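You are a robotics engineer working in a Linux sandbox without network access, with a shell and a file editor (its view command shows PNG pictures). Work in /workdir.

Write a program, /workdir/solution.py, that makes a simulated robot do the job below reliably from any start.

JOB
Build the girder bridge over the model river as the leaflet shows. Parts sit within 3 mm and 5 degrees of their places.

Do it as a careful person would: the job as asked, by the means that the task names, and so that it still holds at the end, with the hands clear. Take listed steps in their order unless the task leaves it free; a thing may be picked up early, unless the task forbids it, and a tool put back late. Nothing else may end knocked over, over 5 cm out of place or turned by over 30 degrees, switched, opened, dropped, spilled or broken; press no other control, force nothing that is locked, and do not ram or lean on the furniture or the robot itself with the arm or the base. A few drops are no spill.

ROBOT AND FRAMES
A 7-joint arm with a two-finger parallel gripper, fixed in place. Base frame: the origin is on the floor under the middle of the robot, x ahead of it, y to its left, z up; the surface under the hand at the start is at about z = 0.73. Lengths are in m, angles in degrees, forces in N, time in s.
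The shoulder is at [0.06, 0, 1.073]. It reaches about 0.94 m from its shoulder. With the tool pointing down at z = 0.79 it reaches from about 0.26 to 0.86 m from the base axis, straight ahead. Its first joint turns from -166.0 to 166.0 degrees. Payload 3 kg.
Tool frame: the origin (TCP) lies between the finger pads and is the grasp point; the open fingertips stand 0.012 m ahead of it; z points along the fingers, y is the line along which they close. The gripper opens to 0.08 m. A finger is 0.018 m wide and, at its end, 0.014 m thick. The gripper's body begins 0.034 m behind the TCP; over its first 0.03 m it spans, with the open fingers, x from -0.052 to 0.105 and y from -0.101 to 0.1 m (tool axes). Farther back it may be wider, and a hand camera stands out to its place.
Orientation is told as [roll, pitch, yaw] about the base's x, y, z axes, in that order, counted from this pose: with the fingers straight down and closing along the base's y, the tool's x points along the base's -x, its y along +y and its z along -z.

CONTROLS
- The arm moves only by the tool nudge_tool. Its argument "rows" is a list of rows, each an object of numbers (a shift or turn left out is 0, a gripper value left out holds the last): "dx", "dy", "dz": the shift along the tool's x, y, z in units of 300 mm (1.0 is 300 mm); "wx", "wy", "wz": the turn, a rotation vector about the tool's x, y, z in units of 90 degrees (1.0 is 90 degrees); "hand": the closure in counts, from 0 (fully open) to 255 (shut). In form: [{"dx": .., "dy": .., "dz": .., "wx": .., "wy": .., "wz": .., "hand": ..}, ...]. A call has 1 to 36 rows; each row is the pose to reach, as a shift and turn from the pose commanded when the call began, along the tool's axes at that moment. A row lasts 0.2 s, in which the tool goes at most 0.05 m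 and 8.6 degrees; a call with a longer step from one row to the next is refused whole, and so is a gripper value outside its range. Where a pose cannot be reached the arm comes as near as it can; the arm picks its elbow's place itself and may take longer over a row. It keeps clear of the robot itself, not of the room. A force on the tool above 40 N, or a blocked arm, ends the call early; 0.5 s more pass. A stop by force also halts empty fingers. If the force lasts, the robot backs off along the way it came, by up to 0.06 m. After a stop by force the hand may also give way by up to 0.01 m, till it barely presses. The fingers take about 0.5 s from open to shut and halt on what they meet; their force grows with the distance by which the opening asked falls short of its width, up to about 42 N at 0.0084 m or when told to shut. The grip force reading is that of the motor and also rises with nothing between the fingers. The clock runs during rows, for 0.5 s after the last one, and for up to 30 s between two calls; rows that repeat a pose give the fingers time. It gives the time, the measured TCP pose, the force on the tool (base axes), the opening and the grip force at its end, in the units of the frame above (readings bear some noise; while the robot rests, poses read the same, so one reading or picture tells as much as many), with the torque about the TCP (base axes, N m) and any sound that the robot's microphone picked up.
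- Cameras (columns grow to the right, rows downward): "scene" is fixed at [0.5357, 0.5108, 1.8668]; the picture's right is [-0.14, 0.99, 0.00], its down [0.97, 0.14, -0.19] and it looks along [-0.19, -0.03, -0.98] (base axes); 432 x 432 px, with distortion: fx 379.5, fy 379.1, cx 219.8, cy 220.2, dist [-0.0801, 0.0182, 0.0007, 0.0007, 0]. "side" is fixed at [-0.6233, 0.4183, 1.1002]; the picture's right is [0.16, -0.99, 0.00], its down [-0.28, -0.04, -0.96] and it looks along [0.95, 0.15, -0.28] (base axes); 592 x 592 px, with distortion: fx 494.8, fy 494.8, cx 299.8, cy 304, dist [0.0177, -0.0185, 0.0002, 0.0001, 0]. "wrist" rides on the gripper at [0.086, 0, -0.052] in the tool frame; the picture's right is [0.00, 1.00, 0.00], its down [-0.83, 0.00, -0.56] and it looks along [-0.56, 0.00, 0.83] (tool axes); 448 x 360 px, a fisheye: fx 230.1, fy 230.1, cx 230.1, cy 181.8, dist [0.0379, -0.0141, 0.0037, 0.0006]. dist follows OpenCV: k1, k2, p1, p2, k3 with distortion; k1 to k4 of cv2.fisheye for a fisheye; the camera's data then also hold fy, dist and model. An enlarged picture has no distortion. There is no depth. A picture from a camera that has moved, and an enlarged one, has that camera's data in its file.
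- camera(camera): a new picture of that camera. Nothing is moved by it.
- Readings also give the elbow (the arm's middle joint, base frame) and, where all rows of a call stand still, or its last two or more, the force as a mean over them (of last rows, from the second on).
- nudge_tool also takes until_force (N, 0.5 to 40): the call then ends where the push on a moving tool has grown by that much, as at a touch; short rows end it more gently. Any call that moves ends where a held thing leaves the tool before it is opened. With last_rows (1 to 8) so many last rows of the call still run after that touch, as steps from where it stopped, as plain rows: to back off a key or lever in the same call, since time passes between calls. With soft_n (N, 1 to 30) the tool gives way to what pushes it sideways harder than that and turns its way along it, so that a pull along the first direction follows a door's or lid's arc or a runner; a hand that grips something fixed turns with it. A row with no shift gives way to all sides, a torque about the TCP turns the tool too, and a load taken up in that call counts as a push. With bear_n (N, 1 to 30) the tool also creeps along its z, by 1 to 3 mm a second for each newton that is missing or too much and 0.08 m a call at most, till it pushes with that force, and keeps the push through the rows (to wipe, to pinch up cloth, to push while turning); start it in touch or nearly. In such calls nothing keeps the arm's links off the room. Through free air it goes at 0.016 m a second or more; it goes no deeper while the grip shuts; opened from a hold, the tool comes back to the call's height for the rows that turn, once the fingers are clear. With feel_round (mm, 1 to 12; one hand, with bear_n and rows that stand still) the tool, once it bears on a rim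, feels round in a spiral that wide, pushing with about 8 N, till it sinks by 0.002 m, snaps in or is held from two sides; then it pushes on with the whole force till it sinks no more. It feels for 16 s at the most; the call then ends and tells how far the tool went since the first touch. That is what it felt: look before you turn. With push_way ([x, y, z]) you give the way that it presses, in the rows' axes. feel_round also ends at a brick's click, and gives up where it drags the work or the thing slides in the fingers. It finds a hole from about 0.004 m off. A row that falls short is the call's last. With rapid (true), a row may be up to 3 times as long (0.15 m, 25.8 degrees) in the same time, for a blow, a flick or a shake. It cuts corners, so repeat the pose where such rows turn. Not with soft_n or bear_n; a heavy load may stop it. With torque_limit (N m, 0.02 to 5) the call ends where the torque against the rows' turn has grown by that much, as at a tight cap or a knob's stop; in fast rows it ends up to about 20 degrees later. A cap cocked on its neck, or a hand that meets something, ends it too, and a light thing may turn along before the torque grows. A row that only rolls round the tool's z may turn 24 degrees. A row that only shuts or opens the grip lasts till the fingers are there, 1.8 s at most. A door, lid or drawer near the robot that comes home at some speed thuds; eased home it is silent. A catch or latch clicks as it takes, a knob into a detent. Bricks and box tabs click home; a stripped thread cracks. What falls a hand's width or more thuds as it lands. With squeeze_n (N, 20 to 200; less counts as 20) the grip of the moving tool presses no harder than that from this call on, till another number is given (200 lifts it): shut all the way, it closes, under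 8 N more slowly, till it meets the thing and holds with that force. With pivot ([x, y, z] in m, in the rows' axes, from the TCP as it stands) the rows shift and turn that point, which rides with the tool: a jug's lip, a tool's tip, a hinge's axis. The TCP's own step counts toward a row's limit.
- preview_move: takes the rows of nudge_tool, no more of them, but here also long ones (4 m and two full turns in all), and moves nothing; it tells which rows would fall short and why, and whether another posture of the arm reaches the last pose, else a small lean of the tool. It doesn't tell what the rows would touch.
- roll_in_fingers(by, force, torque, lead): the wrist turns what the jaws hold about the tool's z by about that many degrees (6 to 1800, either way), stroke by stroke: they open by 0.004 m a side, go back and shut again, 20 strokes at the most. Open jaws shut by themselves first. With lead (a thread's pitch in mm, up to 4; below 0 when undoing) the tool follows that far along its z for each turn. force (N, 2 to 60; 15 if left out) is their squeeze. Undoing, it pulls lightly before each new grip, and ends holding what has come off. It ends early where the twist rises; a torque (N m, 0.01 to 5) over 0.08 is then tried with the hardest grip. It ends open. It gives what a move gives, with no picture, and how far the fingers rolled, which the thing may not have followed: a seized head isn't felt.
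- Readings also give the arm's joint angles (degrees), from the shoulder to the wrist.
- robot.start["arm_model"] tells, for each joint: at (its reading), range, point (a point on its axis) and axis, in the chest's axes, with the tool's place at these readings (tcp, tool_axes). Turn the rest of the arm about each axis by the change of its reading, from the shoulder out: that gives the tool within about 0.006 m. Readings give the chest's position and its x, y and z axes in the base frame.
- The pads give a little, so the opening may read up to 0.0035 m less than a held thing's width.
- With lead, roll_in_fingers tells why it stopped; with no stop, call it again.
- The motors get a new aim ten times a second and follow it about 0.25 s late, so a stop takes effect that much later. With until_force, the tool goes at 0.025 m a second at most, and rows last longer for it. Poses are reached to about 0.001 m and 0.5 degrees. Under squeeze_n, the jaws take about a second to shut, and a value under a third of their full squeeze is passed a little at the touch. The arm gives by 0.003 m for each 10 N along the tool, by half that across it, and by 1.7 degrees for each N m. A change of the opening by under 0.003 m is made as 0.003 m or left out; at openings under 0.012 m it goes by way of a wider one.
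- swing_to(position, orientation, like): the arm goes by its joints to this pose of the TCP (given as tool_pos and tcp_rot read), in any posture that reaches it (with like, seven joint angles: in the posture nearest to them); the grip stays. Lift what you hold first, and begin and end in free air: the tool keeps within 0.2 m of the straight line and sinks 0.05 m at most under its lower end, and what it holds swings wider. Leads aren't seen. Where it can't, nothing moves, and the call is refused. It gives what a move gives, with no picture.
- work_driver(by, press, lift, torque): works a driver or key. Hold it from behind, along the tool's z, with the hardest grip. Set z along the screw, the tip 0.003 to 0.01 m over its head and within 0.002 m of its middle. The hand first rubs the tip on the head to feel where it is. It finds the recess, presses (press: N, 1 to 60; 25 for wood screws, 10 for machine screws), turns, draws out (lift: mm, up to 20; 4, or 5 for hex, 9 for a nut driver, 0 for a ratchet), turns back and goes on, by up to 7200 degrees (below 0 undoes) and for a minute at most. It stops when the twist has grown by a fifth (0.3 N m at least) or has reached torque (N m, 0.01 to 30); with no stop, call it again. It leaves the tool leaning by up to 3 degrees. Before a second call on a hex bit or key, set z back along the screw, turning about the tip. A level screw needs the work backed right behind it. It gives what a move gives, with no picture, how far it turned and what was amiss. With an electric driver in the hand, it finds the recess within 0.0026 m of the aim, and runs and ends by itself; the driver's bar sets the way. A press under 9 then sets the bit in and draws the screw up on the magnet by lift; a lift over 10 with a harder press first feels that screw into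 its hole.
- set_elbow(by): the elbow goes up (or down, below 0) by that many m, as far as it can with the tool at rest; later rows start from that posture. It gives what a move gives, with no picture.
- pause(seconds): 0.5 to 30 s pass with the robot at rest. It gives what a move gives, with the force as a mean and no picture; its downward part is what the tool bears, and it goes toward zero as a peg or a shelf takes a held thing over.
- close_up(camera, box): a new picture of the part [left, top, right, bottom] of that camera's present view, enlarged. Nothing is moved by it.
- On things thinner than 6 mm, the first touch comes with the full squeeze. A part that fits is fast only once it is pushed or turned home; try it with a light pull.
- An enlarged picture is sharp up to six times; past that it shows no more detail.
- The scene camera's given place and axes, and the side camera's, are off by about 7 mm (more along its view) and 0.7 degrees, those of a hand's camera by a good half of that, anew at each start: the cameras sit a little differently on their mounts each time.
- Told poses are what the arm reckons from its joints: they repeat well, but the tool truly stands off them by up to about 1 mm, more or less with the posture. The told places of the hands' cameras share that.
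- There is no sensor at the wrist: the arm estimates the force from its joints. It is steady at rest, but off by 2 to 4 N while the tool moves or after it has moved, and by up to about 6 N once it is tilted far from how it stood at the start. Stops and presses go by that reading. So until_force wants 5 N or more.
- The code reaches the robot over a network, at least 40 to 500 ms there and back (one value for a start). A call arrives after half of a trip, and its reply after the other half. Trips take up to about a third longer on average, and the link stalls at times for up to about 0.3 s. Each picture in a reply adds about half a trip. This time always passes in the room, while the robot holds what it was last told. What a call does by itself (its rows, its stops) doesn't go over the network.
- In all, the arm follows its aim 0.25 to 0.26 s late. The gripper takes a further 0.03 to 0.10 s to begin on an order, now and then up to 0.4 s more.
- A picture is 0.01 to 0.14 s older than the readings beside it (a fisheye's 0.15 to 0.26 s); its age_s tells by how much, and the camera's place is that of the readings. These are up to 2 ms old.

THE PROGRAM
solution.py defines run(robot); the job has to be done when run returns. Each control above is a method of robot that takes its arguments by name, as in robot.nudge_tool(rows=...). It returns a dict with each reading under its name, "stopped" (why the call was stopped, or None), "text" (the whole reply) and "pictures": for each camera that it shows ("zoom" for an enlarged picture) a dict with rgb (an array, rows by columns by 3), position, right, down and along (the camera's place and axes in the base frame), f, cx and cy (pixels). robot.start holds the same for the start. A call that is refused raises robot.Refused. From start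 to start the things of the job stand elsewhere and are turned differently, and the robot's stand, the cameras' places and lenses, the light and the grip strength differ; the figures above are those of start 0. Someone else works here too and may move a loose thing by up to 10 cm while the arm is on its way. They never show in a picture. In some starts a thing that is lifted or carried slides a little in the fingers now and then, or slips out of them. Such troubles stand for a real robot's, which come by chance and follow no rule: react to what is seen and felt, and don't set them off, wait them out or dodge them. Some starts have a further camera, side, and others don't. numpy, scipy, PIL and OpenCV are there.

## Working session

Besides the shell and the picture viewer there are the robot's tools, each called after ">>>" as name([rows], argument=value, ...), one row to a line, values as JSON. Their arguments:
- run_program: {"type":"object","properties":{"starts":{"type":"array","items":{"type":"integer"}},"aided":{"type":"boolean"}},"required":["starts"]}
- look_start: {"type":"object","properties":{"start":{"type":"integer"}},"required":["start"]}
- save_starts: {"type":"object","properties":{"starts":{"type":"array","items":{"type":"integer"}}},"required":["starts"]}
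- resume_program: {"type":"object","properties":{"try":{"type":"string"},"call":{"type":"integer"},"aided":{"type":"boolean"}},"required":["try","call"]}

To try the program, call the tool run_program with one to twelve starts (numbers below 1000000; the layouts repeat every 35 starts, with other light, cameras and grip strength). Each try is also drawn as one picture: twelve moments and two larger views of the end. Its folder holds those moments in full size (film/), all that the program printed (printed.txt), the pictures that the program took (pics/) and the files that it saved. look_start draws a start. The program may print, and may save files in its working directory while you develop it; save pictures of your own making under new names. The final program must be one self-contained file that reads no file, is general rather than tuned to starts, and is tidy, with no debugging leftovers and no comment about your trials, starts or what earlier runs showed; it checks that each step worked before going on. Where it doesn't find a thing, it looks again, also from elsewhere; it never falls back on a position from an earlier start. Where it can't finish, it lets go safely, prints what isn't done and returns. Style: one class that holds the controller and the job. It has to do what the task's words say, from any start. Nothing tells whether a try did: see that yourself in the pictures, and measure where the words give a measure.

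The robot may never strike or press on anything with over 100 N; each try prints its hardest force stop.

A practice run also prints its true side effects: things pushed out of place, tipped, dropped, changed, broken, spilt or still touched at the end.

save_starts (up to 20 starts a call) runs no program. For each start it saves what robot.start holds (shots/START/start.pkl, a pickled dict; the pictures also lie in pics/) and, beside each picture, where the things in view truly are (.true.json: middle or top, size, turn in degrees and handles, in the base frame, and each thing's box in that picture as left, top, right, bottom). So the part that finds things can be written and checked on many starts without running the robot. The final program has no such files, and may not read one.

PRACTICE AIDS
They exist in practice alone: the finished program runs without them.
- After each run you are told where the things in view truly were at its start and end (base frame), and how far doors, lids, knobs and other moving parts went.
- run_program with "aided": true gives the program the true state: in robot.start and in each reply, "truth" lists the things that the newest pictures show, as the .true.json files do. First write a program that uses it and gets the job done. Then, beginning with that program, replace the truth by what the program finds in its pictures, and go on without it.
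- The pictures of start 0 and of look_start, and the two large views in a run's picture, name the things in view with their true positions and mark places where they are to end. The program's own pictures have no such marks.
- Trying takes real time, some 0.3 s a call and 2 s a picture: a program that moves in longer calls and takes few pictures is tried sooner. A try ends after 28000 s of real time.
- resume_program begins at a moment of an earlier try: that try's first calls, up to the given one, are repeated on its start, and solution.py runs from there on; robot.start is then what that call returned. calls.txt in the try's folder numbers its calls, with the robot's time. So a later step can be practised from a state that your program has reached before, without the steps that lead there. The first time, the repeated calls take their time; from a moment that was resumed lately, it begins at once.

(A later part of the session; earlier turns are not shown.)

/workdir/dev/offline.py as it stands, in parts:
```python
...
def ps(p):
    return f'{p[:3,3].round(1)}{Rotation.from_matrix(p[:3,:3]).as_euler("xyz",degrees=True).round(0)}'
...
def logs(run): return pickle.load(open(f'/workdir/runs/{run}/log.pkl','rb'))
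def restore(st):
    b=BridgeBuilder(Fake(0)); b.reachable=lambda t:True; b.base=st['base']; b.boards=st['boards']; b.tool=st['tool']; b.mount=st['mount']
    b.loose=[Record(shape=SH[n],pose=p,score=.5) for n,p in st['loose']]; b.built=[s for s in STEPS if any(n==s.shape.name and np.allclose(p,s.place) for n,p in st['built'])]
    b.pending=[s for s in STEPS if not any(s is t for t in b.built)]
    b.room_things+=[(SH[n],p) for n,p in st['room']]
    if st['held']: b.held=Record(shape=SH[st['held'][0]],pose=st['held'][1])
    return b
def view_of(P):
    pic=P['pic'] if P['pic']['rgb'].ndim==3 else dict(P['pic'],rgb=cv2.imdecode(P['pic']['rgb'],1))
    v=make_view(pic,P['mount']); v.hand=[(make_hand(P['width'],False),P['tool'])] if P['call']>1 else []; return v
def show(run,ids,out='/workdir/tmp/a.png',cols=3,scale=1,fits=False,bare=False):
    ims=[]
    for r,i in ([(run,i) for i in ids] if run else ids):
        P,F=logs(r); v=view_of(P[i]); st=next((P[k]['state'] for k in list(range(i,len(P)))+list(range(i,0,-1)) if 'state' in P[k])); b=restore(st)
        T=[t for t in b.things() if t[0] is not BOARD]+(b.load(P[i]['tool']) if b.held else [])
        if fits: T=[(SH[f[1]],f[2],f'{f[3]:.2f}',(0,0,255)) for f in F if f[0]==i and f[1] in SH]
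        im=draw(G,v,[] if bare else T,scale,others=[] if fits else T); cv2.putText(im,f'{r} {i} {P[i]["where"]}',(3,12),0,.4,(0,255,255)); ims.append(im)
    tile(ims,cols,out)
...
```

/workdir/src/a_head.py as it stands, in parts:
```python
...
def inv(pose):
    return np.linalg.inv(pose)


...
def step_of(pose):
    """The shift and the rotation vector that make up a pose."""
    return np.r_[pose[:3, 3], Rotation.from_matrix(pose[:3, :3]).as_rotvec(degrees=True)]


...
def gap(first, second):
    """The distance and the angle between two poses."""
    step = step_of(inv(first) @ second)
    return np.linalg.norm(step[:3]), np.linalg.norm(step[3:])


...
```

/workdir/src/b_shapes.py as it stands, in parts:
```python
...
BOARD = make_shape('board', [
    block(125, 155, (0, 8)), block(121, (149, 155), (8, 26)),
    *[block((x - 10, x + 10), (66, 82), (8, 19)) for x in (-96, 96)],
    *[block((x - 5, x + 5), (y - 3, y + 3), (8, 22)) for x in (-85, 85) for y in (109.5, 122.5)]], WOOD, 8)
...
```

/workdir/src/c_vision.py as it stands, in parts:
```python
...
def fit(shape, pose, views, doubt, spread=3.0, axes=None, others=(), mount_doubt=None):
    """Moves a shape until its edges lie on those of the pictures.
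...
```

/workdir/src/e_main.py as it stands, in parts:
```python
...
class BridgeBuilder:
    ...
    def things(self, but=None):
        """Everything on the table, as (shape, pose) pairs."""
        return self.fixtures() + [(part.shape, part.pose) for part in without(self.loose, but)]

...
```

```bash
cd /workdir && python dev/sw3.py look 027 028 029 038 | tail -32; python dev/sw3.py look_aside 029 038 | awk '{print}' | tail -30
```

```text
283 111 true [ 1.3 -2.8] meas [-0.3 -1.8] base [ 0.3  1.9 -0.4] 0.59 187 deck [-0.1  0.1  0.1] 0.67 2256
289 106 true [0.7 0.4] meas [0.  1.1] base [ 0.2 -1.1 -1.7] 0.61 173 deck [ 0.2  0.  -0.6] 0.63 2255
304 112 true [-0.9  0.8] meas [-0.4  0.1] base [ 0.2 -0.2 -0.7] 0.70 190 deck [-0.2 -0.1 -0. ] 0.70 2262
311 104 true [-0.9 -1.1] meas [-1.5 -1.1] base [ 1.4  0.9 -0.2] 0.65 340 deck [-0.1 -0.2 -0.5] 0.64 2014
283 110 true [-1.1  0.6] meas [-2.2  1.1] base [ 2.2 -1.  -0.6] 0.69 175 deck [-0.   0.1  0.2] 0.66 2296
301 106 true [-0.1 -0.1] meas [-0.9  0.6] base [ 0.7 -0.3 -0.1] 0.69 322 deck [-0.2  0.3 -0.4] 0.66 2027
322 100 true [0.5 0.4] meas [0.9 0.5] base [-0.8 -0.5 -1.1] 0.77 172 deck [ 0.1 -0.   0.5] 0.70 2212
326 99 true [ 0.9 -0.6] meas [-0.1  0.4] base [ 0.  -0.3 -0.4] 0.70 192 deck [-0.1  0.1  0.1] 0.63 2264
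330 98 true [-0.3  0.3] meas [-0.1  0.6] base [-0.2 -0.5 -1.4] 0.65 147 deck [-0.4  0.1 -0.4] 0.68 2263
333 83 true [ 1.6 -0.9] meas [ 2.  -0.2] base [-3.5  0.5  0.2] 0.74 245 deck [-1.4  0.3  0. ] 0.72 6
333 103 true [ 1.6 -0.9] meas [ 1.4 -0.8] base [-1.3  1.1 -0.1] 0.58 366 deck [0.1 0.3 0.4] 0.62 2535
333 116 true [ 1.7 -1.1] meas [ 1.  -1.4] base [-0.8  1.2 -1.1] 0.62 143 deck [ 0.1 -0.2 -0. ] 0.71 2108
342 102 true [-0.4  0.1] meas [-0.1  0.4] base [ 0.3 -0.3 -1.1] 0.72 147 deck [0.2 0.1 0. ] 0.69 2248
349 88 true [0.2 0.4] meas [-0.2  0.1] base [ 0.1 -0.  -0.8] 0.73 398 deck [-0.   0.1 -0.1] 0.73 2671
349 101 true [-0.1  0.4] meas [-0.5 -0.4] base [ 1.  -1.  -0.1] 0.76 477 deck [ 0.5 -1.4 -0.4] 0.68 160
349 119 true [0.2 0.7] meas [-0.6  0.1] base [ 0.5 -0.1 -0.5] 0.71 331 deck [-0.2  0.1 -0.5] 0.70 2025
355 108 true [ 1.1 -0.2] meas [ 0.5 -0.7] base [-0.2  0.6 -1.4] 0.69 148 deck [ 0.3 -0.   0. ] 0.65 2240
356 100 true [ 0.5 -1.2] meas [-0.2 -1. ] base [ 0.2  0.8 -0.4] 0.69 139 deck [ 0.  -0.1  0.7] 0.73 2178
358 104 true [-0.4 -0.2] meas [-0.5 -0.7] base [ 0.7  0.6 -1.7] 0.65 263 deck [ 0.2 -0.1 -0.5] 0.63 2248
360 107 true [ 0.3 -0. ] meas [-0.6 -0.2] base [ 0.4  0.5 -0.4] 0.68 346 deck [-0.2  0.3 -0.5] 0.67 2033
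362 101 true [1.1 0.4] meas [0.9 1.1] base [-0.8 -0.9 -0.8] 0.61 189 deck [0.1 0.3 0.1] 0.67 2272
367 100 true [-0.5 -0.3] meas [-0.8  0.5] base [ 0.7 -0.5 -0.8] 0.68 322 deck [-0.1  0.1 -0.2] 0.66 2036
1002 100 true [0.7 0.4] meas [-0.1  0.3] base [ 0.1 -0.3 -0.9] 0.70 191 deck [0.  0.1 0.2] 0.72 2277
1003 104 true [ 0.5 -1. ] meas [-0.4 -0.8] base [ 0.4  0.6 -0.7] 0.71 142 deck [-0.  -0.1  0.4] 0.69 2205
1008 101 true [0.1 1.1] meas [-0.6  0.4] base [ 0.6 -0.  -0.7] 0.69 175 deck [0.  0.4 0.2] 0.73 2256
1009 97 true [ 2.3 -0.3] meas [ 0.6 -0.8] base [-0.6  0.6 -0.6] 0.67 340 deck [ 0.  -0.2 -0.4] 0.64 2020
1012 101 true [ 1.2 -0.3] meas [ 0.5 -0.6] base [-0.5  0.6 -0.8] 0.68 119 deck [ 0.1 -0.1  0.1] 0.71 2133
1039 130 true [-2.4  1.3] meas [-1.6  1.1] base [ 1.4 -0.9 -0.9] 0.62 182 deck [-0.2  0.2 -0.3] 0.67 2267
1040 106 true [ 1.5 -0.1] meas [ 0.9 -0.5] base [-0.5  0.4 -1.3] 0.70 145 deck [ 0.4 -0.1 -0.4] 0.67 2241
1046 114 true [-0.6 -0.5] meas [-1.2 -0.3] base [ 1.2  0.5 -0.3] 0.69 340 deck [-0.   0.2 -0. ] 0.68 2032
351 99 true [ 0.6 -0.8] meas [ 0.5 -0.6] base [-0.4  0.7 -0.9] 0.75 146 deck [0.1 0.1 0. ] 0.72 2167
true sd [1.  0.8] resid [0.56 0.53] slope [np.float64(0.7635650608780404), np.float64(0.720921560578762)]
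367 89 true [-0.7 -0.2] meas [0.2 0.1] base [ 0.  -0.1 -0.5] 0.73 263 deck [ 0.2 -0.  -0.1] 0.67 2065
367 98 true [-0.5 -0.3] meas [-0.2  0.3] base [ 0.4 -0.3 -0.7] 0.72 521 deck [0.1 0.1 0. ] 0.57 1869
1002 80 true [0.7 0.4] meas [0.5 0.7] base [-0.5 -0.6 -1.2] 0.76 227 deck [0.  0.1 0. ] 0.72 2635
1002 89 true [0.7 0.4] meas [0.2 0.3] base [-0.2 -0.4 -0.9] 0.69 246 deck [-0.  -0.   0.2] 0.72 2039
1002 98 true [0.7 0.4] meas [0.1 0.9] base [-0.1 -0.7 -1. ] 0.73 436 deck [0.  0.2 0.2] 0.66 1956
1003 84 true [ 0.6 -0.8] meas [ 0.8 -0.1] base [-0.7 -0.1 -0.7] 0.75 313 deck [ 0.1 -0.1  0. ] 0.69 2633
1003 93 true [ 0.5 -1. ] meas [-0.1 -0.5] base [ 0.   0.3 -0.7] 0.72 288 deck [-0.1 -0.1  0.3] 0.69 2112
1003 102 true [ 0.5 -1. ] meas [-0.3 -0.1] base [ 0.3  0.2 -1. ] 0.72 468 deck [-0.   0.2  0.1] 0.61 1970
1008 79 true [-0.1  1.2] meas [-0.4  1.3] base [ 0.4 -1.2 -0.9] 0.73 289 deck [-0.   0.1  0.1] 0.73 2636
1008 88 true [-0.1  1.2] meas [-0.7  1.2] base [ 0.8 -0.9 -1.2] 0.70 236 deck [ 0.1  0.3 -0.2] 0.73 2063
1008 99 true [0.1 1.1] meas [-0.5  2. ] base [ 0.4 -1.3 -1.1] 0.74 415 deck [-0.   0.7  0.1] 0.65 1925
1009 77 true [ 2.5 -0.4] meas [ 1.5 -0.8] base [-1.4  0.8 -0.9] 0.77 229 deck [ 0.1 -0.   0.1] 0.66 2636
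1009 86 true [ 2.3 -0.3] meas [ 0.9 -0.3] base [-0.8  0.1 -0.7] 0.69 291 deck [ 0.1 -0.1  0.3] 0.65 2071
1009 95 true [ 2.3 -0.3] meas [ 0.8 -0.6] base [-0.5  0.5 -0.6] 0.75 237 deck [ 0.3 -0.1  0.1] 0.61 1903
1012 81 true [ 1.4 -0.2] meas [1.2 0.3] base [-1.2 -0.3 -0.7] 0.73 322 deck [ 0.1 -0.   0.1] 0.64 2583
1012 90 true [ 1.2 -0.3] meas [ 0.4 -0.1] base [-0.3  0.  -0.3] 0.69 317 deck [ 0.1 -0.1  0.3] 0.65 2139
1012 99 true [ 1.2 -0.3] meas [ 0.7 -0.2] base [-0.3  0.  -0.7] 0.70 513 deck [ 0.4 -0.1 -0.3] 0.55 1903
1039 110 true [-2.5  1.1] meas [-1.9  0.5] base [ 1.8 -0.3 -1. ] 0.70 233 deck [-0.   0.1  0. ] 0.62 2632
1039 119 true [-2.4  1.3] meas [-1.4  0.7] base [ 1.1 -0.3 -1. ] 0.66 434 deck [-0.3  0.4 -0.3] 0.55 2105
1039 128 true [-2.4  1.3] meas [-1.3  1. ] base [ 1.  -0.7 -0.9] 0.67 434 deck [-0.3  0.3 -0.1] 0.52 1942
1040 86 true [ 1.5 -0.1] meas [ 0.3 -0.6] base [-0.3  0.5 -0.2] 0.70 320 deck [ 0.1 -0.   0.1] 0.65 2630
1040 95 true [ 1.5 -0.1] meas [0.7 0. ] base [-0.5  0.  -0.8] 0.73 220 deck [0.2 0.1 0. ] 0.65 1985
1040 104 true [ 1.5 -0.1] meas [ 1.5 -0.5] base [-1.6  0.3 -1.1] 0.71 419 deck [-0.1 -0.3 -0.5] 0.56 1885
1046 92 true [-0.6 -0.5] meas [ 0.1 -0.2] base [-0.1  0.2 -0. ] 0.74 321 deck [ 0.  -0.   0.3] 0.64 2634
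1046 101 true [-0.6 -0.6] meas [0.1 0.3] base [-0.3  0.2  0.3] 0.67 249 deck [-0.2  0.5  0.6] 0.62 2021
1046 112 true [-0.6 -0.5] meas [-0.1 -0. ] base [ 0.   0.1 -0.6] 0.76 234 deck [-0.1  0.1  0.3] 0.63 1750
351 79 true [ 0.9 -0.5] meas [ 1.4 -0.2] base [-1.3  0.2 -0.6] 0.77 312 deck [ 0.1 -0.   0. ] 0.74 2630
351 88 true [ 0.7 -0.7] meas [ 0.4 -0.4] base [-0.2  0.5 -0.6] 0.79 278 deck [ 0.2  0.1 -0.1] 0.71 2080
351 97 true [ 0.6 -0.8] meas [ 0.3 -0.1] base [-0.1  0.2 -1.3] 0.74 457 deck [ 0.3  0.1 -0.2] 0.63 1895
true sd [1.1  0.65] resid [0.64 0.48] slope [np.float64(0.5594343251040711), np.float64(0.7558251510660056)]
```

```bash
cd /workdir && grep -n -B14 -A3 "fingers met" runs/038_start1052/log.txt | cut -c1-230 | head -70
```

```text
130-[  521]   #101 nudge 19 [] t=179.2 [8.3 608.1 841.1] [-31.8, 19.6, 133.2] e [0.3 -0.6 -0.7 -0.2 0 0.1] F [-1 0 -2] w 52.2 q [34 22 110 -64 57 9] 
131-[  523]   #102 pic 30 creep [0.3 -0.4 0.2 -0.1 0.1 0]
132-[  527]   #103 nudge 8 [] t=181.9 [48.6 642.2 822.1] [-4.2, 19.3, 133.8] e [0.7 0.1 -0.4 0.1 -0.4 -0.3] F [-1 -1 -2] w 52.2 q [46 28 92 -40 66 -17] 
133-[  530]   #104 pic 31 creep [-0.2 -0.2 -0.3 0.1 -0.1 0]
134-[  530]   locate cap 1.0 [-2.8 2.4 2 0.7 -0.9 -0.1] [83.9 615.8 731.4][-0.2 -0.7 -47.2] m=0.64/0.27 n=756
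135-[  532]   plan 2.60 grasp [-28 0 15.9][180 20 0] open 52.0 direct
136-[  539]   #107 nudge 11 [] t=186.3 [117.7 652.8 836.2] [28.3, -19.7, 132.6] e [-0.3 -0.2 -1.2 -0.1 -0.1 0] F [0 0 1] w 52.2 q [58 48 90 -10 60 -55] 
137-[  543]   #108 set_e 0 ['by'] t=188.2 [116.6 652.7 836.3] [28.3, -19.8, 132.6] e [0 0 0 0 0 0] F [-2 0 2] w 52.2 q [44 5 89 30 65 -78] 
138-[  545]   #109 pic 32 creep [0.3 0.1 0.1 0 0.1 0]
139-[  550]   #110 nudge 8 [] t=190.9 [78.5 622.7 819] [0.0, -20.2, 133.1] e [0.7 -0.4 0.1 0.1 0 -0.1] F [0 -1 -2] w 52.2 q [32 7 118 35 19 -78] 
140-[  552]   #111 pic 33 creep [-0.3 0.2 -0.2 0 0 -0.1]
141-[  553]   locate cap 1.0 [-0.5 -1.1 -0.2 0.3 0 -0.2] [82.9 615.6 730.7][0.3 0 -47.2] m=0.61/0.26 n=743
142-[  556]   #112 nudge 2 [] t=192.7 [75.1 624.8 788.6] [0.0, -20.1, 132.6] e [1.1 -0.7 -0.2 0.2 0 0.1] F [-1 -1 -1] w 52.2 q [36 8 117 36 16 -79] 
143-[  564]   #113 nudge 5 ['until'] t=195.3 [65.3 635.1 753.1] [0.0, -20.0, 133.1] e [0.3 -1 -7.3 0.2 0.1 -0.1] F [-1 0 -1] w 52.2 q [42 9 112 35 14 -79] stopped in row 5: the force on the tool changed by as much as was aske
144:[  564] !! pick the fingers met something beside the cap []
145-[  564] == recover 3
146-[  571]   #114 nudge 2 [] t=196.9 [65.3 635 753.1] [0.0, -20.0, 133.1] e [0.1 0.1 0 0 0 0] F [-1 0 -1] w 59.2 q [42 9 112 35 14 -79] 
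147-[  578]   #115 nudge 9 [] t=199.4 [66 634.4 913.9] [0.0, -19.9, 133.0] e [0.7 0 0 0 0.1 0.1] F [-1 -1 -2] w 59.2 q [22 3 118 28 29 -68] 
148-[  578] == rescan 3
149-[  585]   #117 nudge 11 [] t=202.9 [83.5 570.7 993.4] [0.2, -1.3, 87.9] e [1.1 -0.7 0.9 0 -0.2 0] F [0 1 -1] w 80.1 q [8 -10 120 2 50 -2] 
150-[  588]   #118 pic 34 creep [0 0.4 0.2 0 -0.1 0]
151-[  594]   #120 nudge 8 [] t=205.9 [87.1 673.1 990.9] [0.1, 21.2, 87.6] e [0.8 -0.5 0.7 -0.1 0 0.1] F [-1 -1 -1] w 80.1 q [43 -10 64 6 94 -3] 
152-[  596]   #121 pic 35 creep [0.2 -0.5 -0.2 0 0 0.1]
153-[  596] == complete cap 3
154-[  599]   plan 3.58 grasp [-28 0 14.9][180 10 0] open 52.0 direct
155-[  606]   #124 nudge 12 [] t=210.9 [108.7 661.2 841.2] [27.2, -9.6, 132.9] e [1 0.3 0.3 0 -0.2 0.1] F [-1 0 -1] w 52.2 q [46 5 83 21 69 -66] 
156-[  608]   #125 pic 36 creep [-0.5 0.3 0.2 0 0.1 0]
157-[  612]   #126 nudge 8 [] t=213.6 [70.6 628.7 818.9] [-0.6, -9.2, 133.0] e [0.6 -0.1 -0.2 -0.1 0.2 0.2] F [-1 -1 -1] w 52.2 q [33 -1 114 14 26 -56] 
158-[  614]   #127 pic 37 creep [0.1 0.1 -0.2 0 -0.1 0]
159-[  614]   locate cap 1.0 [-0.9 -0.2 -0.1 -0.9 0.5 0.1] [82.7 615.6 730.4][-0.1 0 -47.1] m=0.61/0.26 n=802
160-[  617]   #128 nudge 2 [] t=215.5 [69.6 631 789.4] [-0.3, -10.1, 132.9] e [0.2 -0.2 -0.2 0.3 0.1 0.3] F [-1 -1 -2] w 52.2 q [37 0 113 17 23 -59] 
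161-[  623]   #129 nudge 5 ['until'] t=218.2 [65.6 635 752.1] [0.0, -10.3, 133.3] e [0.8 -0.3 -7.5 0.3 -0.1 0] F [0 -1 0] w 51.8 q [42 2 110 17 21 -60] stopped in row 5: the force on the tool changed by as much as was aske
162:[  623] !! pick the fingers met something beside the cap []
163-[  623] == recover 3
164-[  628]   #130 nudge 2 [] t=219.6 [64.5 635 752] [0.0, -10.3, 133.3] e [-0.7 0.8 0.2 0 0 0] F [0 -1 0] w 59.2 q [42 2 110 17 21 -60] 
165-[  633]   #131 nudge 9 [] t=222.1 [65.8 635.3 912.8] [0.0, -10.2, 133.3] e [-0.1 -0.4 0.5 0 0.1 0] F [-2 0 -2] w 59.2 q [23 -1 114 13 37 -55] 
166-[  633] == rescan 3
167-[  640]   #133 nudge 11 [] t=225.6 [83.2 574.9 994.4] [0.3, -0.8, 87.7] e [-0.8 -0.2 0.3 -0.1 0.2 0.1] F [-1 -1 -2] w 80.1 q [9 -9 119 2 51 -2] 
168-[  642]   #134 pic 38 creep [0.1 -0.1 0 0 0 0]
169-[  647]   #136 nudge 8 [] t=228.5 [85.9 675.5 990.4] [-0.2, 21.1, 88.0] e [-0.6 0.1 0.5 0.2 0.4 0] F [-2 0 -1] w 80.1 q [44 -9 63 5 95 -3] 
170-[  649]   #137 pic 39 creep [0.1 0 -0.2 -0.1 0 0]
171-[  649] == complete cap 3
172-[  652]   plan 3.75 grasp [-28 0 15.9][180 -20 0] open 52.0 direct
173-[  659]   #140 nudge 13 [] t=233.8 [7.7 617.4 842.9] [-28.7, 20.4, 132.4] e [-0.9 -0.2 -0.3 -0.4 0.2 -0.1] F [0 0 -3] w 52.2 q [34 -15 109 -38 46 -6] 
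174-[  661]   #141 pic 40 creep [0.1 -0.7 0.1 0 0.1 0]
175-[  666]   #142 nudge 8 [] t=236.5 [50.5 648.4 819.8] [-0.9, 20.0, 132.4] e [-0.2 0.7 0.2 -0.4 -0.3 0.1] F [0 -1 -1] w 52.2 q [44 -4 89 -12 63 -32] 
176-[  668]   #143 pic 41 creep [0.2 0.2 0 0 0 0]
177-[  668]   locate cap 1.0 [-0.1 0.1 1 -1.6 0 0.1] [83.5 615.6 731.6][-0.7 -0.5 -47.1] m=0.65/0.26 n=752
178-[  672]   #144 nudge 2 [] t=238.4 [54.6 648.4 788.7] [0.0, 20.4, 133.2] e [-0.7 0.1 0.2 -0.2 0.2 -0.1] F [-1 -2 -1] w 52.2 q [48 -3 87 -12 61 -32] 
179-[  680]   #145 nudge 5 ['until'] t=241.0 [63.2 637.5 749.4] [-0.2, 19.6, 132.7] e [-1.3 0.6 -3.1 0 -0.1 0.2] F [-2 -2 3] w 51.8 q [50 -4 90 -11 56 -32] 
180:[  680] !! pick the fingers met something beside the cap []
181-[  680] == recover 3
182-[  692]   #146 nudge 2 [] t=242.7 [63.2 637.5 749.4] [-0.4, 19.6, 132.6] e [-1.3 0.6 -3.1 0.2 -0.1 0.3] F [-1 -1 -2] w 59.2 q [50 -4 90 -11 55 -32] 
183-[  699]   #147 nudge 9 [] t=245.3 [64.7 636.7 911.9] [0.3, 19.7, 132.8] e [-0.7 -0.2 -0.2 -0.4 0 0.1] F [0 -1 -2] w 59.2 q [34 -4 92 -10 70 -35] 
```

```bash
cd /workdir && python - <<'E'
import sys; sys.path.insert(0,'dev')
from offline import *
show('038_start1052',[32,33,34,37,40,41])
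P,_=logs('038_start1052')
for i in (33,37,41,45):
    print(i,[(t['name'],t['centre'],t['yaw'],t['tilt']) for t in P[i]['truth'] or [] if 'cap' in t['name'] or 'deck' in t['name']])
print([ps(p) for p in P[33]['state']['boards']])
E
sed -n 183,215p runs/038_start1052/log.txt | cut -c1-210
```

```text
[  699]   #147 nudge 9 [] t=245.3 [64.7 636.7 911.9] [0.3, 19.7, 132.8] e [-0.7 -0.2 -0.2 -0.4 0 0.1] F [0 -1 -2] w 59.2 q [34 -4 92 -10 70 -35] 
[  699] == rescan 3
[  705]   #149 nudge 13 [] t=249.2 [274.2 635.4 993.9] [-0.1, -1.0, 71.5] e [-0.8 0.7 0.9 0.1 0.3 0.1] F [-1 -1 -1] w 80.1 q [25 -15 96 7 58 -4] 
[  706]   #150 pic 42 creep [0 0.7 0.2 -0.1 -0.2 0]
[  713]   #152 nudge 18 [] t=254.2 [227.7 681.5 990.7] [0.1, 20.6, 171.3] e [-0.5 -0.4 0.8 -0.4 -0.3 0] F [-1 0 -3] w 80.1 q [32 -4 87 -21 63 -81] 
[  715]   #153 pic 43 creep [-0.1 -0.8 -0.2 -0.1 0.2 0.1]
[  716]   loose cross beam [195.6 635.1 737.4][-0.5 0.3 131] 0.73
[  716] == rescan 3
[  727]   #155 nudge 24 [] t=261.3 [657.6 237.2 994.7] [0.0, -1.0, 21.7] e [0.9 -0.1 -0.1 0.2 0.3 0.2] F [-1 -1 -1] w 80.1 q [24 -34 103 15 57 -10] 
[  729]   #156 nudge 1 [] t=262.2 [655.5 235.9 994.3] [-0.1, -1.0, 21.8] e [1.1 0.3 -0.2 0.3 0.5 0.1] F [-2 -1 -1] w 80.1 q [23 -34 104 15 57 -10] 
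[  731]   #157 set_e 0 ['by'] t=263.7 [655.9 236.1 994.5] [-0.1, -1.0, 21.8] e [0 0 0 0 0 0] F [-2 -1 -1] w 80.1 q [20 -18 104 8 56 -5] 
[  733]   #158 pic 44 creep [0.2 0.7 0.2 0.1 -0.2 -0.1]
[  739]   #160 nudge 13 [] t=267.7 [742.3 212 990.4] [0.3, 21.3, -38.1] e [0 0.1 0 -0.2 0.3 -0.3] F [0 1 0] w 80.1 q [47 -19 61 29 90 43] 
[  741]   #161 pic 45 creep [0.2 -0.8 0 -0.1 0 0]
[  742] == rescan 3
[  754]   #163 nudge 24 [] t=274.9 [137.8 546.8 991.3] [1.0, 0.6, 77.2] e [-0.3 0.4 1.1 0.5 0 -0.1] F [-1 -2 0] w 80.1 q [6 15 123 -1 51 5] 
[  757]   #164 nudge 4 [] t=276.4 [82.3 575.5 995] [0.0, -1.1, 87.8] e [-0.8 0.2 1 0.4 -0.1 -0.1] F [0 -2 -1] w 80.1 q [9 13 119 -3 51 2] 
[  758]   #165 pic 46 creep [-0.5 0.4 0.1 0.1 0.1 0]
[  763]   #167 nudge 8 [] t=279.5 [86.6 676.3 990] [0.2, 20.7, 87.8] e [-1 0 1.2 0.3 -0.4 0.1] F [-1 1 -1] w 80.1 q [44 12 64 -7 94 4] 
[  765]   #168 pic 47 creep [-0.1 0.3 -0.4 0 -0.1 0.1]
[  766]   loose cross beam [195.7 639 738.7][-1.4 0.6 130.8] 0.75
[  766] == complete cap 3
[  769]   plan 4.54 grasp [0 0 16][-175 0 0] open 52.0 direct
[  775]   #171 nudge 11 [] t=284.6 [110 639.8 837.1] [22.2, 0.5, 132.7] e [-0.1 -1.1 0.1 0.4 -0.2 0.1] F [1 -1 0] w 52.2 q [45 22 88 -2 66 -49] 
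[  776]   #172 pic 48 creep [-0.4 -0.5 0.4 0 0.1 0]
[  780]   #173 nudge 8 [] t=287.3 [78.2 610.6 820.7] [-5.5, 0.7, 132.9] e [-0.2 -1.4 1.3 0 0.1 0.1] F [-1 -1 -1] w 52.2 q [32 12 115 -21 31 -28] 
[  781]   #174 pic 49 creep [0 0.3 0 0 0 0]
[  782]   locate cap 1.0 [-0.6 -0.6 -0.2 -1 0.6 0.1] [82.9 615.6 730][0 0 -47] m=0.58/0.27 n=825
[  784]   #175 nudge 2 [] t=289.2 [80.8 612.5 790.9] [-5.4, 0.0, 132.9] e [0.1 -1.2 1.4 0.5 0.1 0.2] F [0 -2 -1] w 52.2 q [36 11 114 -22 28 -28] 
[  789]   #176 nudge 5 ['until'] t=292.1 [84.1 615.8 748.4] [-4.8, -0.1, 133.3] e [0.3 -2.2 -0.8 0.4 0 -0.1] F [-2 -1 -1] w 52.2 q [42 10 111 -24 25 -28] stopped in row 5: the force on the tool changed by as mu
[  792]   #177 nudge 2 ['squee'] t=293.5 [82.8 615.3 748.1] [-4.8, 0.0, 133.3] e [-0.5 1.3 0.2 0 0.1 0] F [-2 -1 -2] w 37.1 q [42 10 111 -24 25 -27] 
[  795]   #178 nudge 4 [] t=295.0 [81.9 614.4 770.2] [-4.8, -0.1, 133.2] e [-0.5 0.7 0.1 0 0 0.1] F [0 -1 -2] w 37.1 q [39 11 113 -23 27 -28] 
[  807]   #179 nudge 21 [] t=300.0 [576.7 491.2 836] [-0.2, 0.1, 112.1] e [0.7 0.6 0.8 0.2 0.1 0.1] F [0 0 -1] w 36.7 q [46 10 86 -9 49 -63] Traceback (most recent call last):
  File "<stdin>", line 3, in <module>
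  File "/workdir/dev/offline.py", line 45, in show
    P,F=logs(r); v=view_of(P[i]); st=next((P[k]['state'] for k in list(range(i,len(P)))+list(range(i,0,-1)) if 'state' in P[k])); b=restore(st)
        ~~~~^^^
  File "/workdir/dev/offline.py", line 31, in logs
    def logs(run): return pickle.load(open(f'/workdir/runs/{run}/log.pkl','rb'))
                                      ~~~~^^^^^^^^^^^^^^^^^^^^^^^^^^^^^^^^^^^^^
FileNotFoundError: [Errno 2] No such file or directory: '/workdir/runs/038_start1052/log.pkl'
```

View /workdir/tmp/a.png

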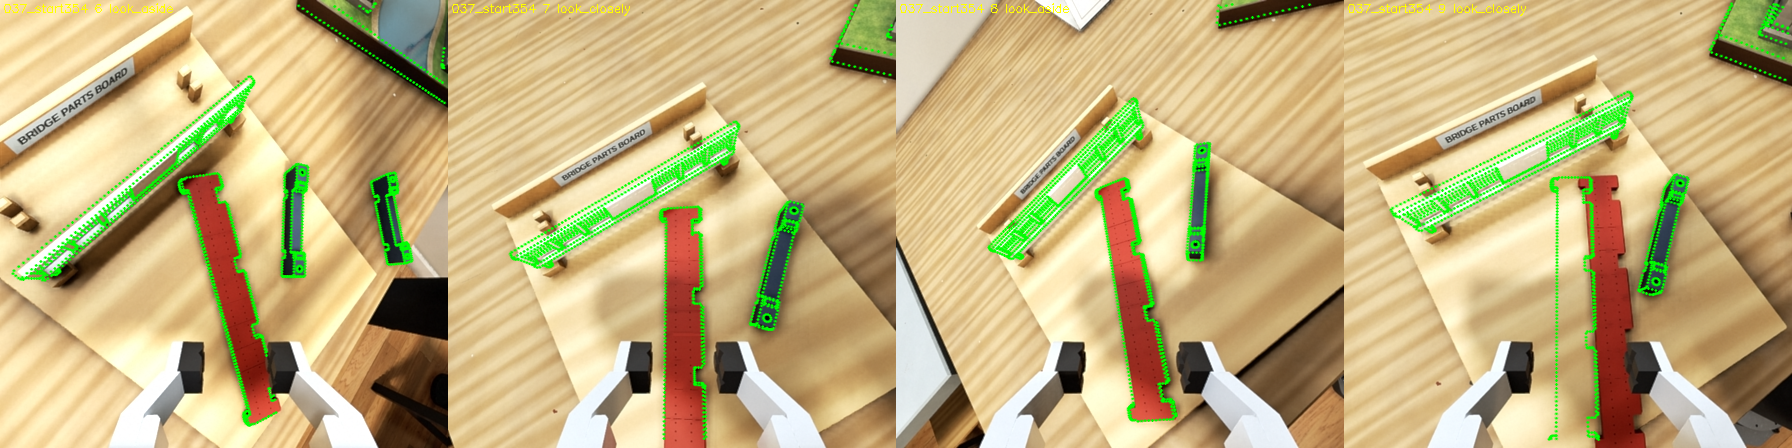

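```bash
cd /workdir && ls runs/038_start1052 runs/038_start1052/pics | head -30; ls runs/038_start1052/pics | wc -l; grep -n "fixed\|loose" runs/038_start1052/log.txt | head -20 | cut -c1-150; cat dev/m.py; df -h /workdir | tail -1
```

```text
runs/038_start1052:
calls.txt
film.png
log.txt
printed.txt
solution.py
0
25:[  185]   loose girder [765.4 342.3 739.2][0.3 -0.3 -38.2] 0.95
26:[  185]   loose girder [368.2 756.5 739.4][0.4 -0.4 -44.3] 0.96
27:[  185]   loose cross beam [195.8 635.3 738.3][-0.5 0.3 131.1] 0.73
28:[  185]   loose cross beam [299.9 629 741.5][-1.3 1.7 37.7] 0.72
29:[  185]   loose cross beam [606.2 195.2 738.3][1.2 0.2 51.9] 0.73
30:[  185]   loose cross beam [538 210.5 736.7][-0.6 0 -135.1] 0.72
31:[  185]   loose cap [627.3 119.2 739.2][2.8 0.6 -102.9] 0.57
32:[  185]   loose pier [179.1 751.8 737.7][11.5 6 -159.9] 0.65
33:[  185]   loose track [699.7 257.8 739][0 0 141.9] 0.69
34:[  185]   loose pier [718.7 71.6 739.1][7.1 -7.4 97.2] 0.55
35:[  185]   loose cap [84 612.1 729.4][-0.8 0.2 -47] 0.51
36:[  185]   loose railing [739.6 309.2 739.6][0.1 -0.3 -38.2] 0.82
37:[  185]   loose railing [339 726.6 739.2][0 -0.3 -44.2] 0.73
38:[  185]   fixed leaflet [696.9 600 738.3][60 -0.3 -44.3]
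39:[  185]   fixed wall [931.3 20.3 730.2][0.1 0 -134.1]
40:[  185]   fixed board [287.2 673.3 729.8][0 -0.1 -44.2]
41:[  185]   fixed board [693.8 250.8 729.8][0 -0.1 -38.1]
189:[  716]   loose cross beam [195.6 635.1 737.4][-0.5 0.3 131] 0.73
203:[  766]   loose cross beam [195.7 639 738.7][-1.4 0.6 130.8] 0.75
import sys,cv2,numpy as np
# usage: m.py out cols scale files...
out=sys.argv[1]; cols=int(sys.argv[2]); sc=float(sys.argv[3]); fs=sys.argv[4:]
ims=[cv2.imread(f) for f in fs]
ims=[cv2.resize(i,None,fx=sc,fy=sc,interpolation=cv2.INTER_CUBIC if sc>1 else cv2.INTER_AREA) for i in ims]
H=max(i.shape[0] for i in ims); W=max(i.shape[1] for i in ims)
rows=(len(ims)+cols-1)//cols
M=np.zeros((rows*H,cols*W,3),np.uint8)
for k,i in enumerate(ims):
    r,c=divmod(k,cols); M[r*H:r*H+i.shape[0],c*W:c*W+i.shape[1]]=i
    cv2.putText(M,fs[k].split('/')[-1][:-4],(c*W+3,r*H+14),0,0.45,(0,255,255),1)
cv2.imwrite(out,M)
/dev/vda        252G  4.1G   78G   5% /ls: cannot access 'runs/038_start1052/pics': No such file or directory
ls: cannot access 'runs/038_start1052/pics': No such file or directory
```

```bash
cd /workdir && python - <<'E'
import sys,glob; sys.path.insert(0,'dev')
from offline import *
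for f in sorted(glob.glob('runs/038*/log.pkl')):
    run=f.split('/')[1]; P,_=logs(run); out=[]
    for i,p in enumerate(P[:60]):
        if p['where']=='look_closely' and 'state' in p:
            b=restore(p['state']); V=[view_of(P[i-1]),view_of(p)]
            k=int(np.argmin([gap(q,b.tool)[0] for q in b.boards])); q=b.boards[k]
            r=max((fit(BOARD,q,V,(4,4,.5,.1,.1,1),s,q,[t for t in b.things() if t[0] is not BOARD]) for s in (1.5,4)),key=lambda r:r.match)
            e=step_of(inv(q)@r.pose); out.append(f'{k}:({e[0]:.1f},{e[1]:.1f},{e[5]:.1f})m{r.match:.1f}')
    print(run,*out)
E
grep -n -B9 -A1 "fingers met" runs/038_start1039/log.txt | cut -c1-230; grep -n -B8 -A1 "did not close" runs/038_start1046/log.txt | cut -c1-230
```

```text
038_start1002 0:(0.2,0.5,0.1)m0.8 1:(-0.5,0.2,0.2)m0.6 0:(0.0,-0.3,-0.1)m0.6 1:(-0.0,0.3,0.0)m0.6 1:(-0.4,0.3,-0.0)m0.7 0:(0.0,-0.4,-0.1)m0.6 1:(-0.2,-0.2,-0.0)m0.7 1:(0.2,1.6,0.2)m0.7 1:(0.6,1.6,0.1)m0.7 0:(-0.4,1.1,-0.0)m0.8
038_start1003 0:(-1.8,-1.4,-0.0)m0.6 0:(-2.0,-1.7,0.2)m0.7 1:(-1.7,-0.9,-0.0)m0.6 1:(-0.6,-0.3,0.0)m0.6 1:(-0.7,-0.3,-0.0)m0.8 0:(-0.6,1.0,-0.0)m0.8 1:(1.6,-0.7,0.0)m0.7 0:(1.0,-0.7,-0.1)m0.6 0:(-0.9,-1.1,-0.0)m0.7
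038_start1008 1:(-1.3,0.1,-0.1)m0.7 0:(0.4,0.7,-0.1)m0.7 0:(0.6,0.3,-0.2)m0.8 1:(-0.2,0.9,-0.1)m0.7 1:(-0.2,1.6,-0.3)m0.6 1:(0.1,-0.6,-0.1)m0.6 0:(0.4,-0.4,-0.1)m0.7 0:(-1.2,0.1,-0.0)m0.7 1:(-0.7,0.6,-0.1)m0.6
038_start1009 1:(0.6,-0.6,-0.0)m0.7 0:(1.8,1.6,-0.0)m0.6 1:(0.7,-0.2,-0.0)m0.6 0:(0.2,1.4,0.0)m0.8 0:(1.3,0.8,0.0)m0.7 1:(2.1,0.3,0.2)m0.6 1:(1.0,-0.2,-0.1)m0.7 0:(0.8,-0.2,0.1)m0.8
038_start1012 1:(-1.2,-0.5,0.1)m0.5 0:(0.1,0.2,-0.1)m0.6 1:(-0.3,0.7,0.1)m0.6 1:(-0.3,0.7,0.2)m0.5 0:(-1.1,-0.5,0.1)m0.7 1:(1.1,-0.2,-0.0)m0.6 0:(1.3,-0.8,-0.1)m0.6 1:(-1.0,0.8,-0.1)m0.5 0:(-0.8,-1.4,-0.0)m0.7
038_start1039 1:(-0.7,-0.5,0.1)m0.5 0:(0.5,0.6,-0.0)m0.6 1:(-0.3,-0.0,-0.0)m0.6 1:(-0.5,-0.3,0.1)m0.6 1:(-0.5,-0.1,-0.0)m0.6 1:(-0.4,-0.3,0.0)m0.5 0:(0.8,-0.9,-0.1)m0.5 1:(0.9,-0.9,-0.0)m0.6 0:(0.7,-0.0,-0.0)m0.6
038_start1040 0:(-0.2,0.2,-0.0)m0.7 1:(-0.3,0.6,-0.1)m0.5 1:(0.2,0.8,0.0)m0.6 1:(0.1,1.0,0.1)m0.5 0:(0.2,0.7,0.0)m0.7 1:(-0.7,-0.1,0.0)m0.6 0:(-0.3,-0.2,-0.1)m0.7 1:(-0.3,0.5,0.0)m0.6
038_start1046 1:(1.8,-1.5,0.2)m0.7 0:(0.5,1.1,0.1)m0.7 1:(1.7,0.1,0.1)m0.6 0:(-0.8,-0.1,0.1)m0.7 1:(2.2,0.1,0.2)m0.6 0:(1.7,0.6,0.2)m0.6 1:(0.2,1.2,-0.1)m0.7 0:(-0.2,0.8,0.2)m0.7 0:(-0.0,1.1,0.1)m0.7
038_start351 0:(0.3,-0.6,-0.1)m0.6 1:(-1.7,-0.9,0.0)m0.6 0:(0.3,0.7,-0.2)m0.9 1:(-0.9,-0.2,0.1)m0.6 1:(1.4,-0.3,-0.0)m0.7 0:(1.6,-0.6,-0.1)m0.7 0:(-0.5,-1.0,-0.0)m0.8 1:(-0.1,0.4,-0.1)m0.7
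117-[  406]   locate cap 1.0 [-0.3 1.6 0.6 5.9 0.1 0.1] [684.2 129.3 738.3][0.6 0 53.1] m=0.53/0.22 n=823
118-[  408]   plan 2.63 grasp [-14 0 13.5][180 0 180] open 45.0 direct
119-[  413]   #90 nudge 8 [] t=142.5 [641.8 144.1 832.8] [-28.2, 0.1, 53.4] e [0.5 -0.1 -2.1 0.2 -0.1 -0.2] F [1 -4 1] w 45.0 q [31 -32 125 -34 14 -1] 
120-[  415]   #91 pic 28 creep [0.3 0.1 -0.2 0 0 0]
121-[  420]   #92 nudge 8 [] t=145.1 [676.5 118.6 817.5] [-0.2, 0.5, 52.9] e [0.3 1 -2.1 0.4 0.4 -0.1] F [-4 -3 -1] w 45.0 q [35 1 109 -2 36 -41] 
122-[  422]   #93 pic 29 creep [0 0 -0.4 0 0 0]
123-[  422]   locate cap 1.0 [-0.1 0.2 0.3 0.1 0 0] [684.1 129.3 738.6][0.1 0 53.1] m=0.57/0.23 n=774
124-[  425]   #94 nudge 2 [] t=146.8 [676.7 118.3 796.7] [0.2, -0.1, 52.9] e [0.4 0.6 -1.9 0.2 0.1 0] F [-2 -3 0] w 45.0 q [37 2 109 -1 34 -41] 
125-[  430]   #95 nudge 5 ['until'] t=149.1 [676.1 118.7 763.5] [0.4, 0.0, 52.9] e [0.5 0.9 -13.5 -0.2 0 0.1] F [0 -2 0] w 45.0 q [41 2 108 -2 32 -41] stopped in row 5: the force on the tool changed by as much as was aske
126:[  430] !! pick the fingers met something beside the cap []
127-[  430] == recover 2
307-[ 1072]   #238 nudge 4 [] t=359.5 [123.7 732.5 827.6] [-20.2, 22.6, -142.9] e [-0.5 0 0.4 -0.1 0.3 -0.1] F [-2 -4 -2] w 28.2 q [48 22 97 -64 14 -89] 
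308-[ 1074]   #239 pic 69 creep [-0.8 0.5 -0.5 0.1 0.2 0]
309-[ 1078]   #240 nudge 9 [] t=362.1 [92 760.8 823.2] [10.2, 45.8, -138.1] e [-0.5 0 -0.2 0.1 0 0] F [-2 -2 -1] w 28.2 q [53 9 81 -74 50 -73] 
310-[ 1080]   #241 pic 70 creep [0.1 -0.1 0.5 0 0 0]
311-[ 1080]   locate cross beam 1.0 [1.3 1.9 -2 0.8 0.8 1.3] [145 778.3 736][91.1 -0.1 -137.6] m=0.69/0.33 n=396
312-[ 1083]   #242 nudge 2 [] t=363.6 [103.1 757.7 785.4] [10.1, 45.1, -137.8] e [-0.4 0.7 0.8 0 0.2 0.2] F [-2 -4 -2] w 28.2 q [57 8 80 -75 48 -72] 
313-[ 1088]   #243 nudge 5 ['until'] t=366.0 [129.5 773.4 754.6] [10.2, 44.9, -137.2] e [-0.7 0.1 0.2 0.2 0.2 0] F [-2 -3 0] w 28.2 q [63 7 73 -76 46 -74] 
314-[ 1090]   #244 nudge 2 ['squee'] t=367.3 [129 773.4 756.5] [10.1, 45.0, -137.3] e [0.4 0 -1.4 0.2 0.3 0] F [-2 -3 2] w 0.0 q [63 7 73 -76 46 -74] 
315:[ 1090] !! pick the fingers did not close on the cross beam []
316-[ 1090] == recover 9
```

```bash
cd /workdir && python - <<'E'
import sys; sys.path.insert(0,'dev')
from offline import *
show('038_start1039',[28,29,58,59,60,61],cols=3)
E
grep -n "pic 5[6-9]\|pic 6[0-2]" -A2 runs/038_start1039/log.txt | cut -c1-200; grep -n "plan " runs/038_start1039/log.txt | cut -c1-120
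```

```text
249:[  879]   #194 pic 56 creep [-0.3 -0.2 0 0 0 0]
250-[  879]   hold [1.5 0 4.1 0 2.6 0] m=0.91/0.06 n=84
251-[  879]   base [0 0.3 0.2 0 -0.1 -0.1] m=0.61
--
253:[  888]   #196 pic 57 creep [0.4 0.1 0.2 -0.1 0 0.1]
254-[  889]   hold [-0.6 0 0.4 0 0 0] m=0.94/0.06 n=84
255-[  889]   base [0.1 -0.3 -0.1 0 0 0] m=0.58
--
258:[  910]   #199 pic 58 creep [-0.4 0.1 -0.3 0 -0.1 -0.1]
259-[  911]   hold [-2.4 0 0.1 0.1 -0.6 0] m=0.92/0.06 n=84
260-[  911]   base [-0.6 -0.3 0.3 -0.1 0 -0.4] m=0.60
--
263:[  925]   #202 pic 59 creep [0.1 0.1 -0.3 0.1 0.1 0]
264-[  925]   hold [0 0 0 0.1 0 0] m=0.93/0.06 n=84
265-[  925]   base [0.1 0 0.2 0.1 0 0] m=0.58
--
268:[  943]   #205 pic 60 creep [0.4 -0.1 0 0 0 0]
269-[  943]   hold [3.2 0 5.4 0 3.8 0] m=0.96/0.07 n=84
270-[  944]   base [0.7 -0.1 -0.3 0 0 0] m=0.63
--
275:[ 1085]   #210 pic 61 creep [-0.1 0.5 0.3 -0.1 0 -0.1]
276-[ 1090]   #212 nudge 8 [] t=337.3 [586.1 306.1 899.3] [28.2, -26.6, 49.0] e [1.4 -3.4 3.8 0 0.1 -0.3] F [-2 -1 1] w 25.8 q [34 52 121 22 31 -55] 
277-[ 1093]   #213 set_e 0 ['by'] t=339.0 [586.6 305.8 899.2] [28.2, -26.6, 49.0] e [0 0 0 0 0 0] F [-4 -3 1] w 25.8 q [24 18 118 50 41 -72] 
278:[ 1094]   #214 pic 62 creep [0.3 0.4 0 0 0.1 0]
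279-[ 1095]   base [-0.8 0.5 0 0 0 0.1] m=0.50
280-[ 1095]   misfit girder 2.07 [4.4 -0.1 2.8 -0.9 1.5 -0.4] [576.6 358 799.4][-0.8 1.5 -130.8] m=0.62/0.25 n=783
41:[  178]   plan 0.19 grasp [0 0 37.6][180 0 0] open 46.2 direct
83:[  293]   plan 0.37 grasp [0 0 37.6][180 0 0] open 46.2 direct
112:[  389]   plan 2.86 grasp [0 0 13.5][180 0 180] open 45.0 direct
118:[  408]   plan 2.63 grasp [-14 0 13.5][180 0 180] open 45.0 direct
137:[  484]   plan 1.12 grasp [0 0 13.5][180 0 180] open 45.0 direct
144:[  512]   plan 0.10 grasp [0 0 13.5][180 0 180] open 52.0 direct
172:[  606]   plan 1.03 grasp [14 0 13.5][180 0 180] open 52.0 direct
201:[  707]   plan 2.82 grasp [0 0 32.9][180 -30 0] open 20.0 direct
230:[  807]   plan 1.60 grasp [0 0 32.4][180 20 0] open 20.0 direct
314:[ 1188]   plan 0.00 grasp [0 0 30][180 0 0] open 20.0 direct
342:[ 1284]   plan 0.45 grasp [0 0 13.5][180 0 180] open 19.0 direct
370:[ 1380]   plan 0.23 grasp [0 0 13.5][180 0 0] open 26.0 direct
399:[ 1480]   plan 0.01 grasp [0 0 13.5][180 0 0] open 26.0 direct
427:[ 1687]   plan 14.69 grasp [-42 10.4 10][90 0 30] open 34.0 berth
450:[ 1790]   plan 8.72 grasp [-42 0 22.8][180 -60 0] open 26.0 direct
480:[ 1934]   plan 1.25 grasp [0 0 15.6][180 0 180] open 65.0 direct
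509:[ 2043]   plan 1.45 grasp [-42 0 30][180 0 180] open 19.0 direct
541:[ 2148]   plan 1.39 grasp [42 0 30][180 0 0] open 19.0 direct
```

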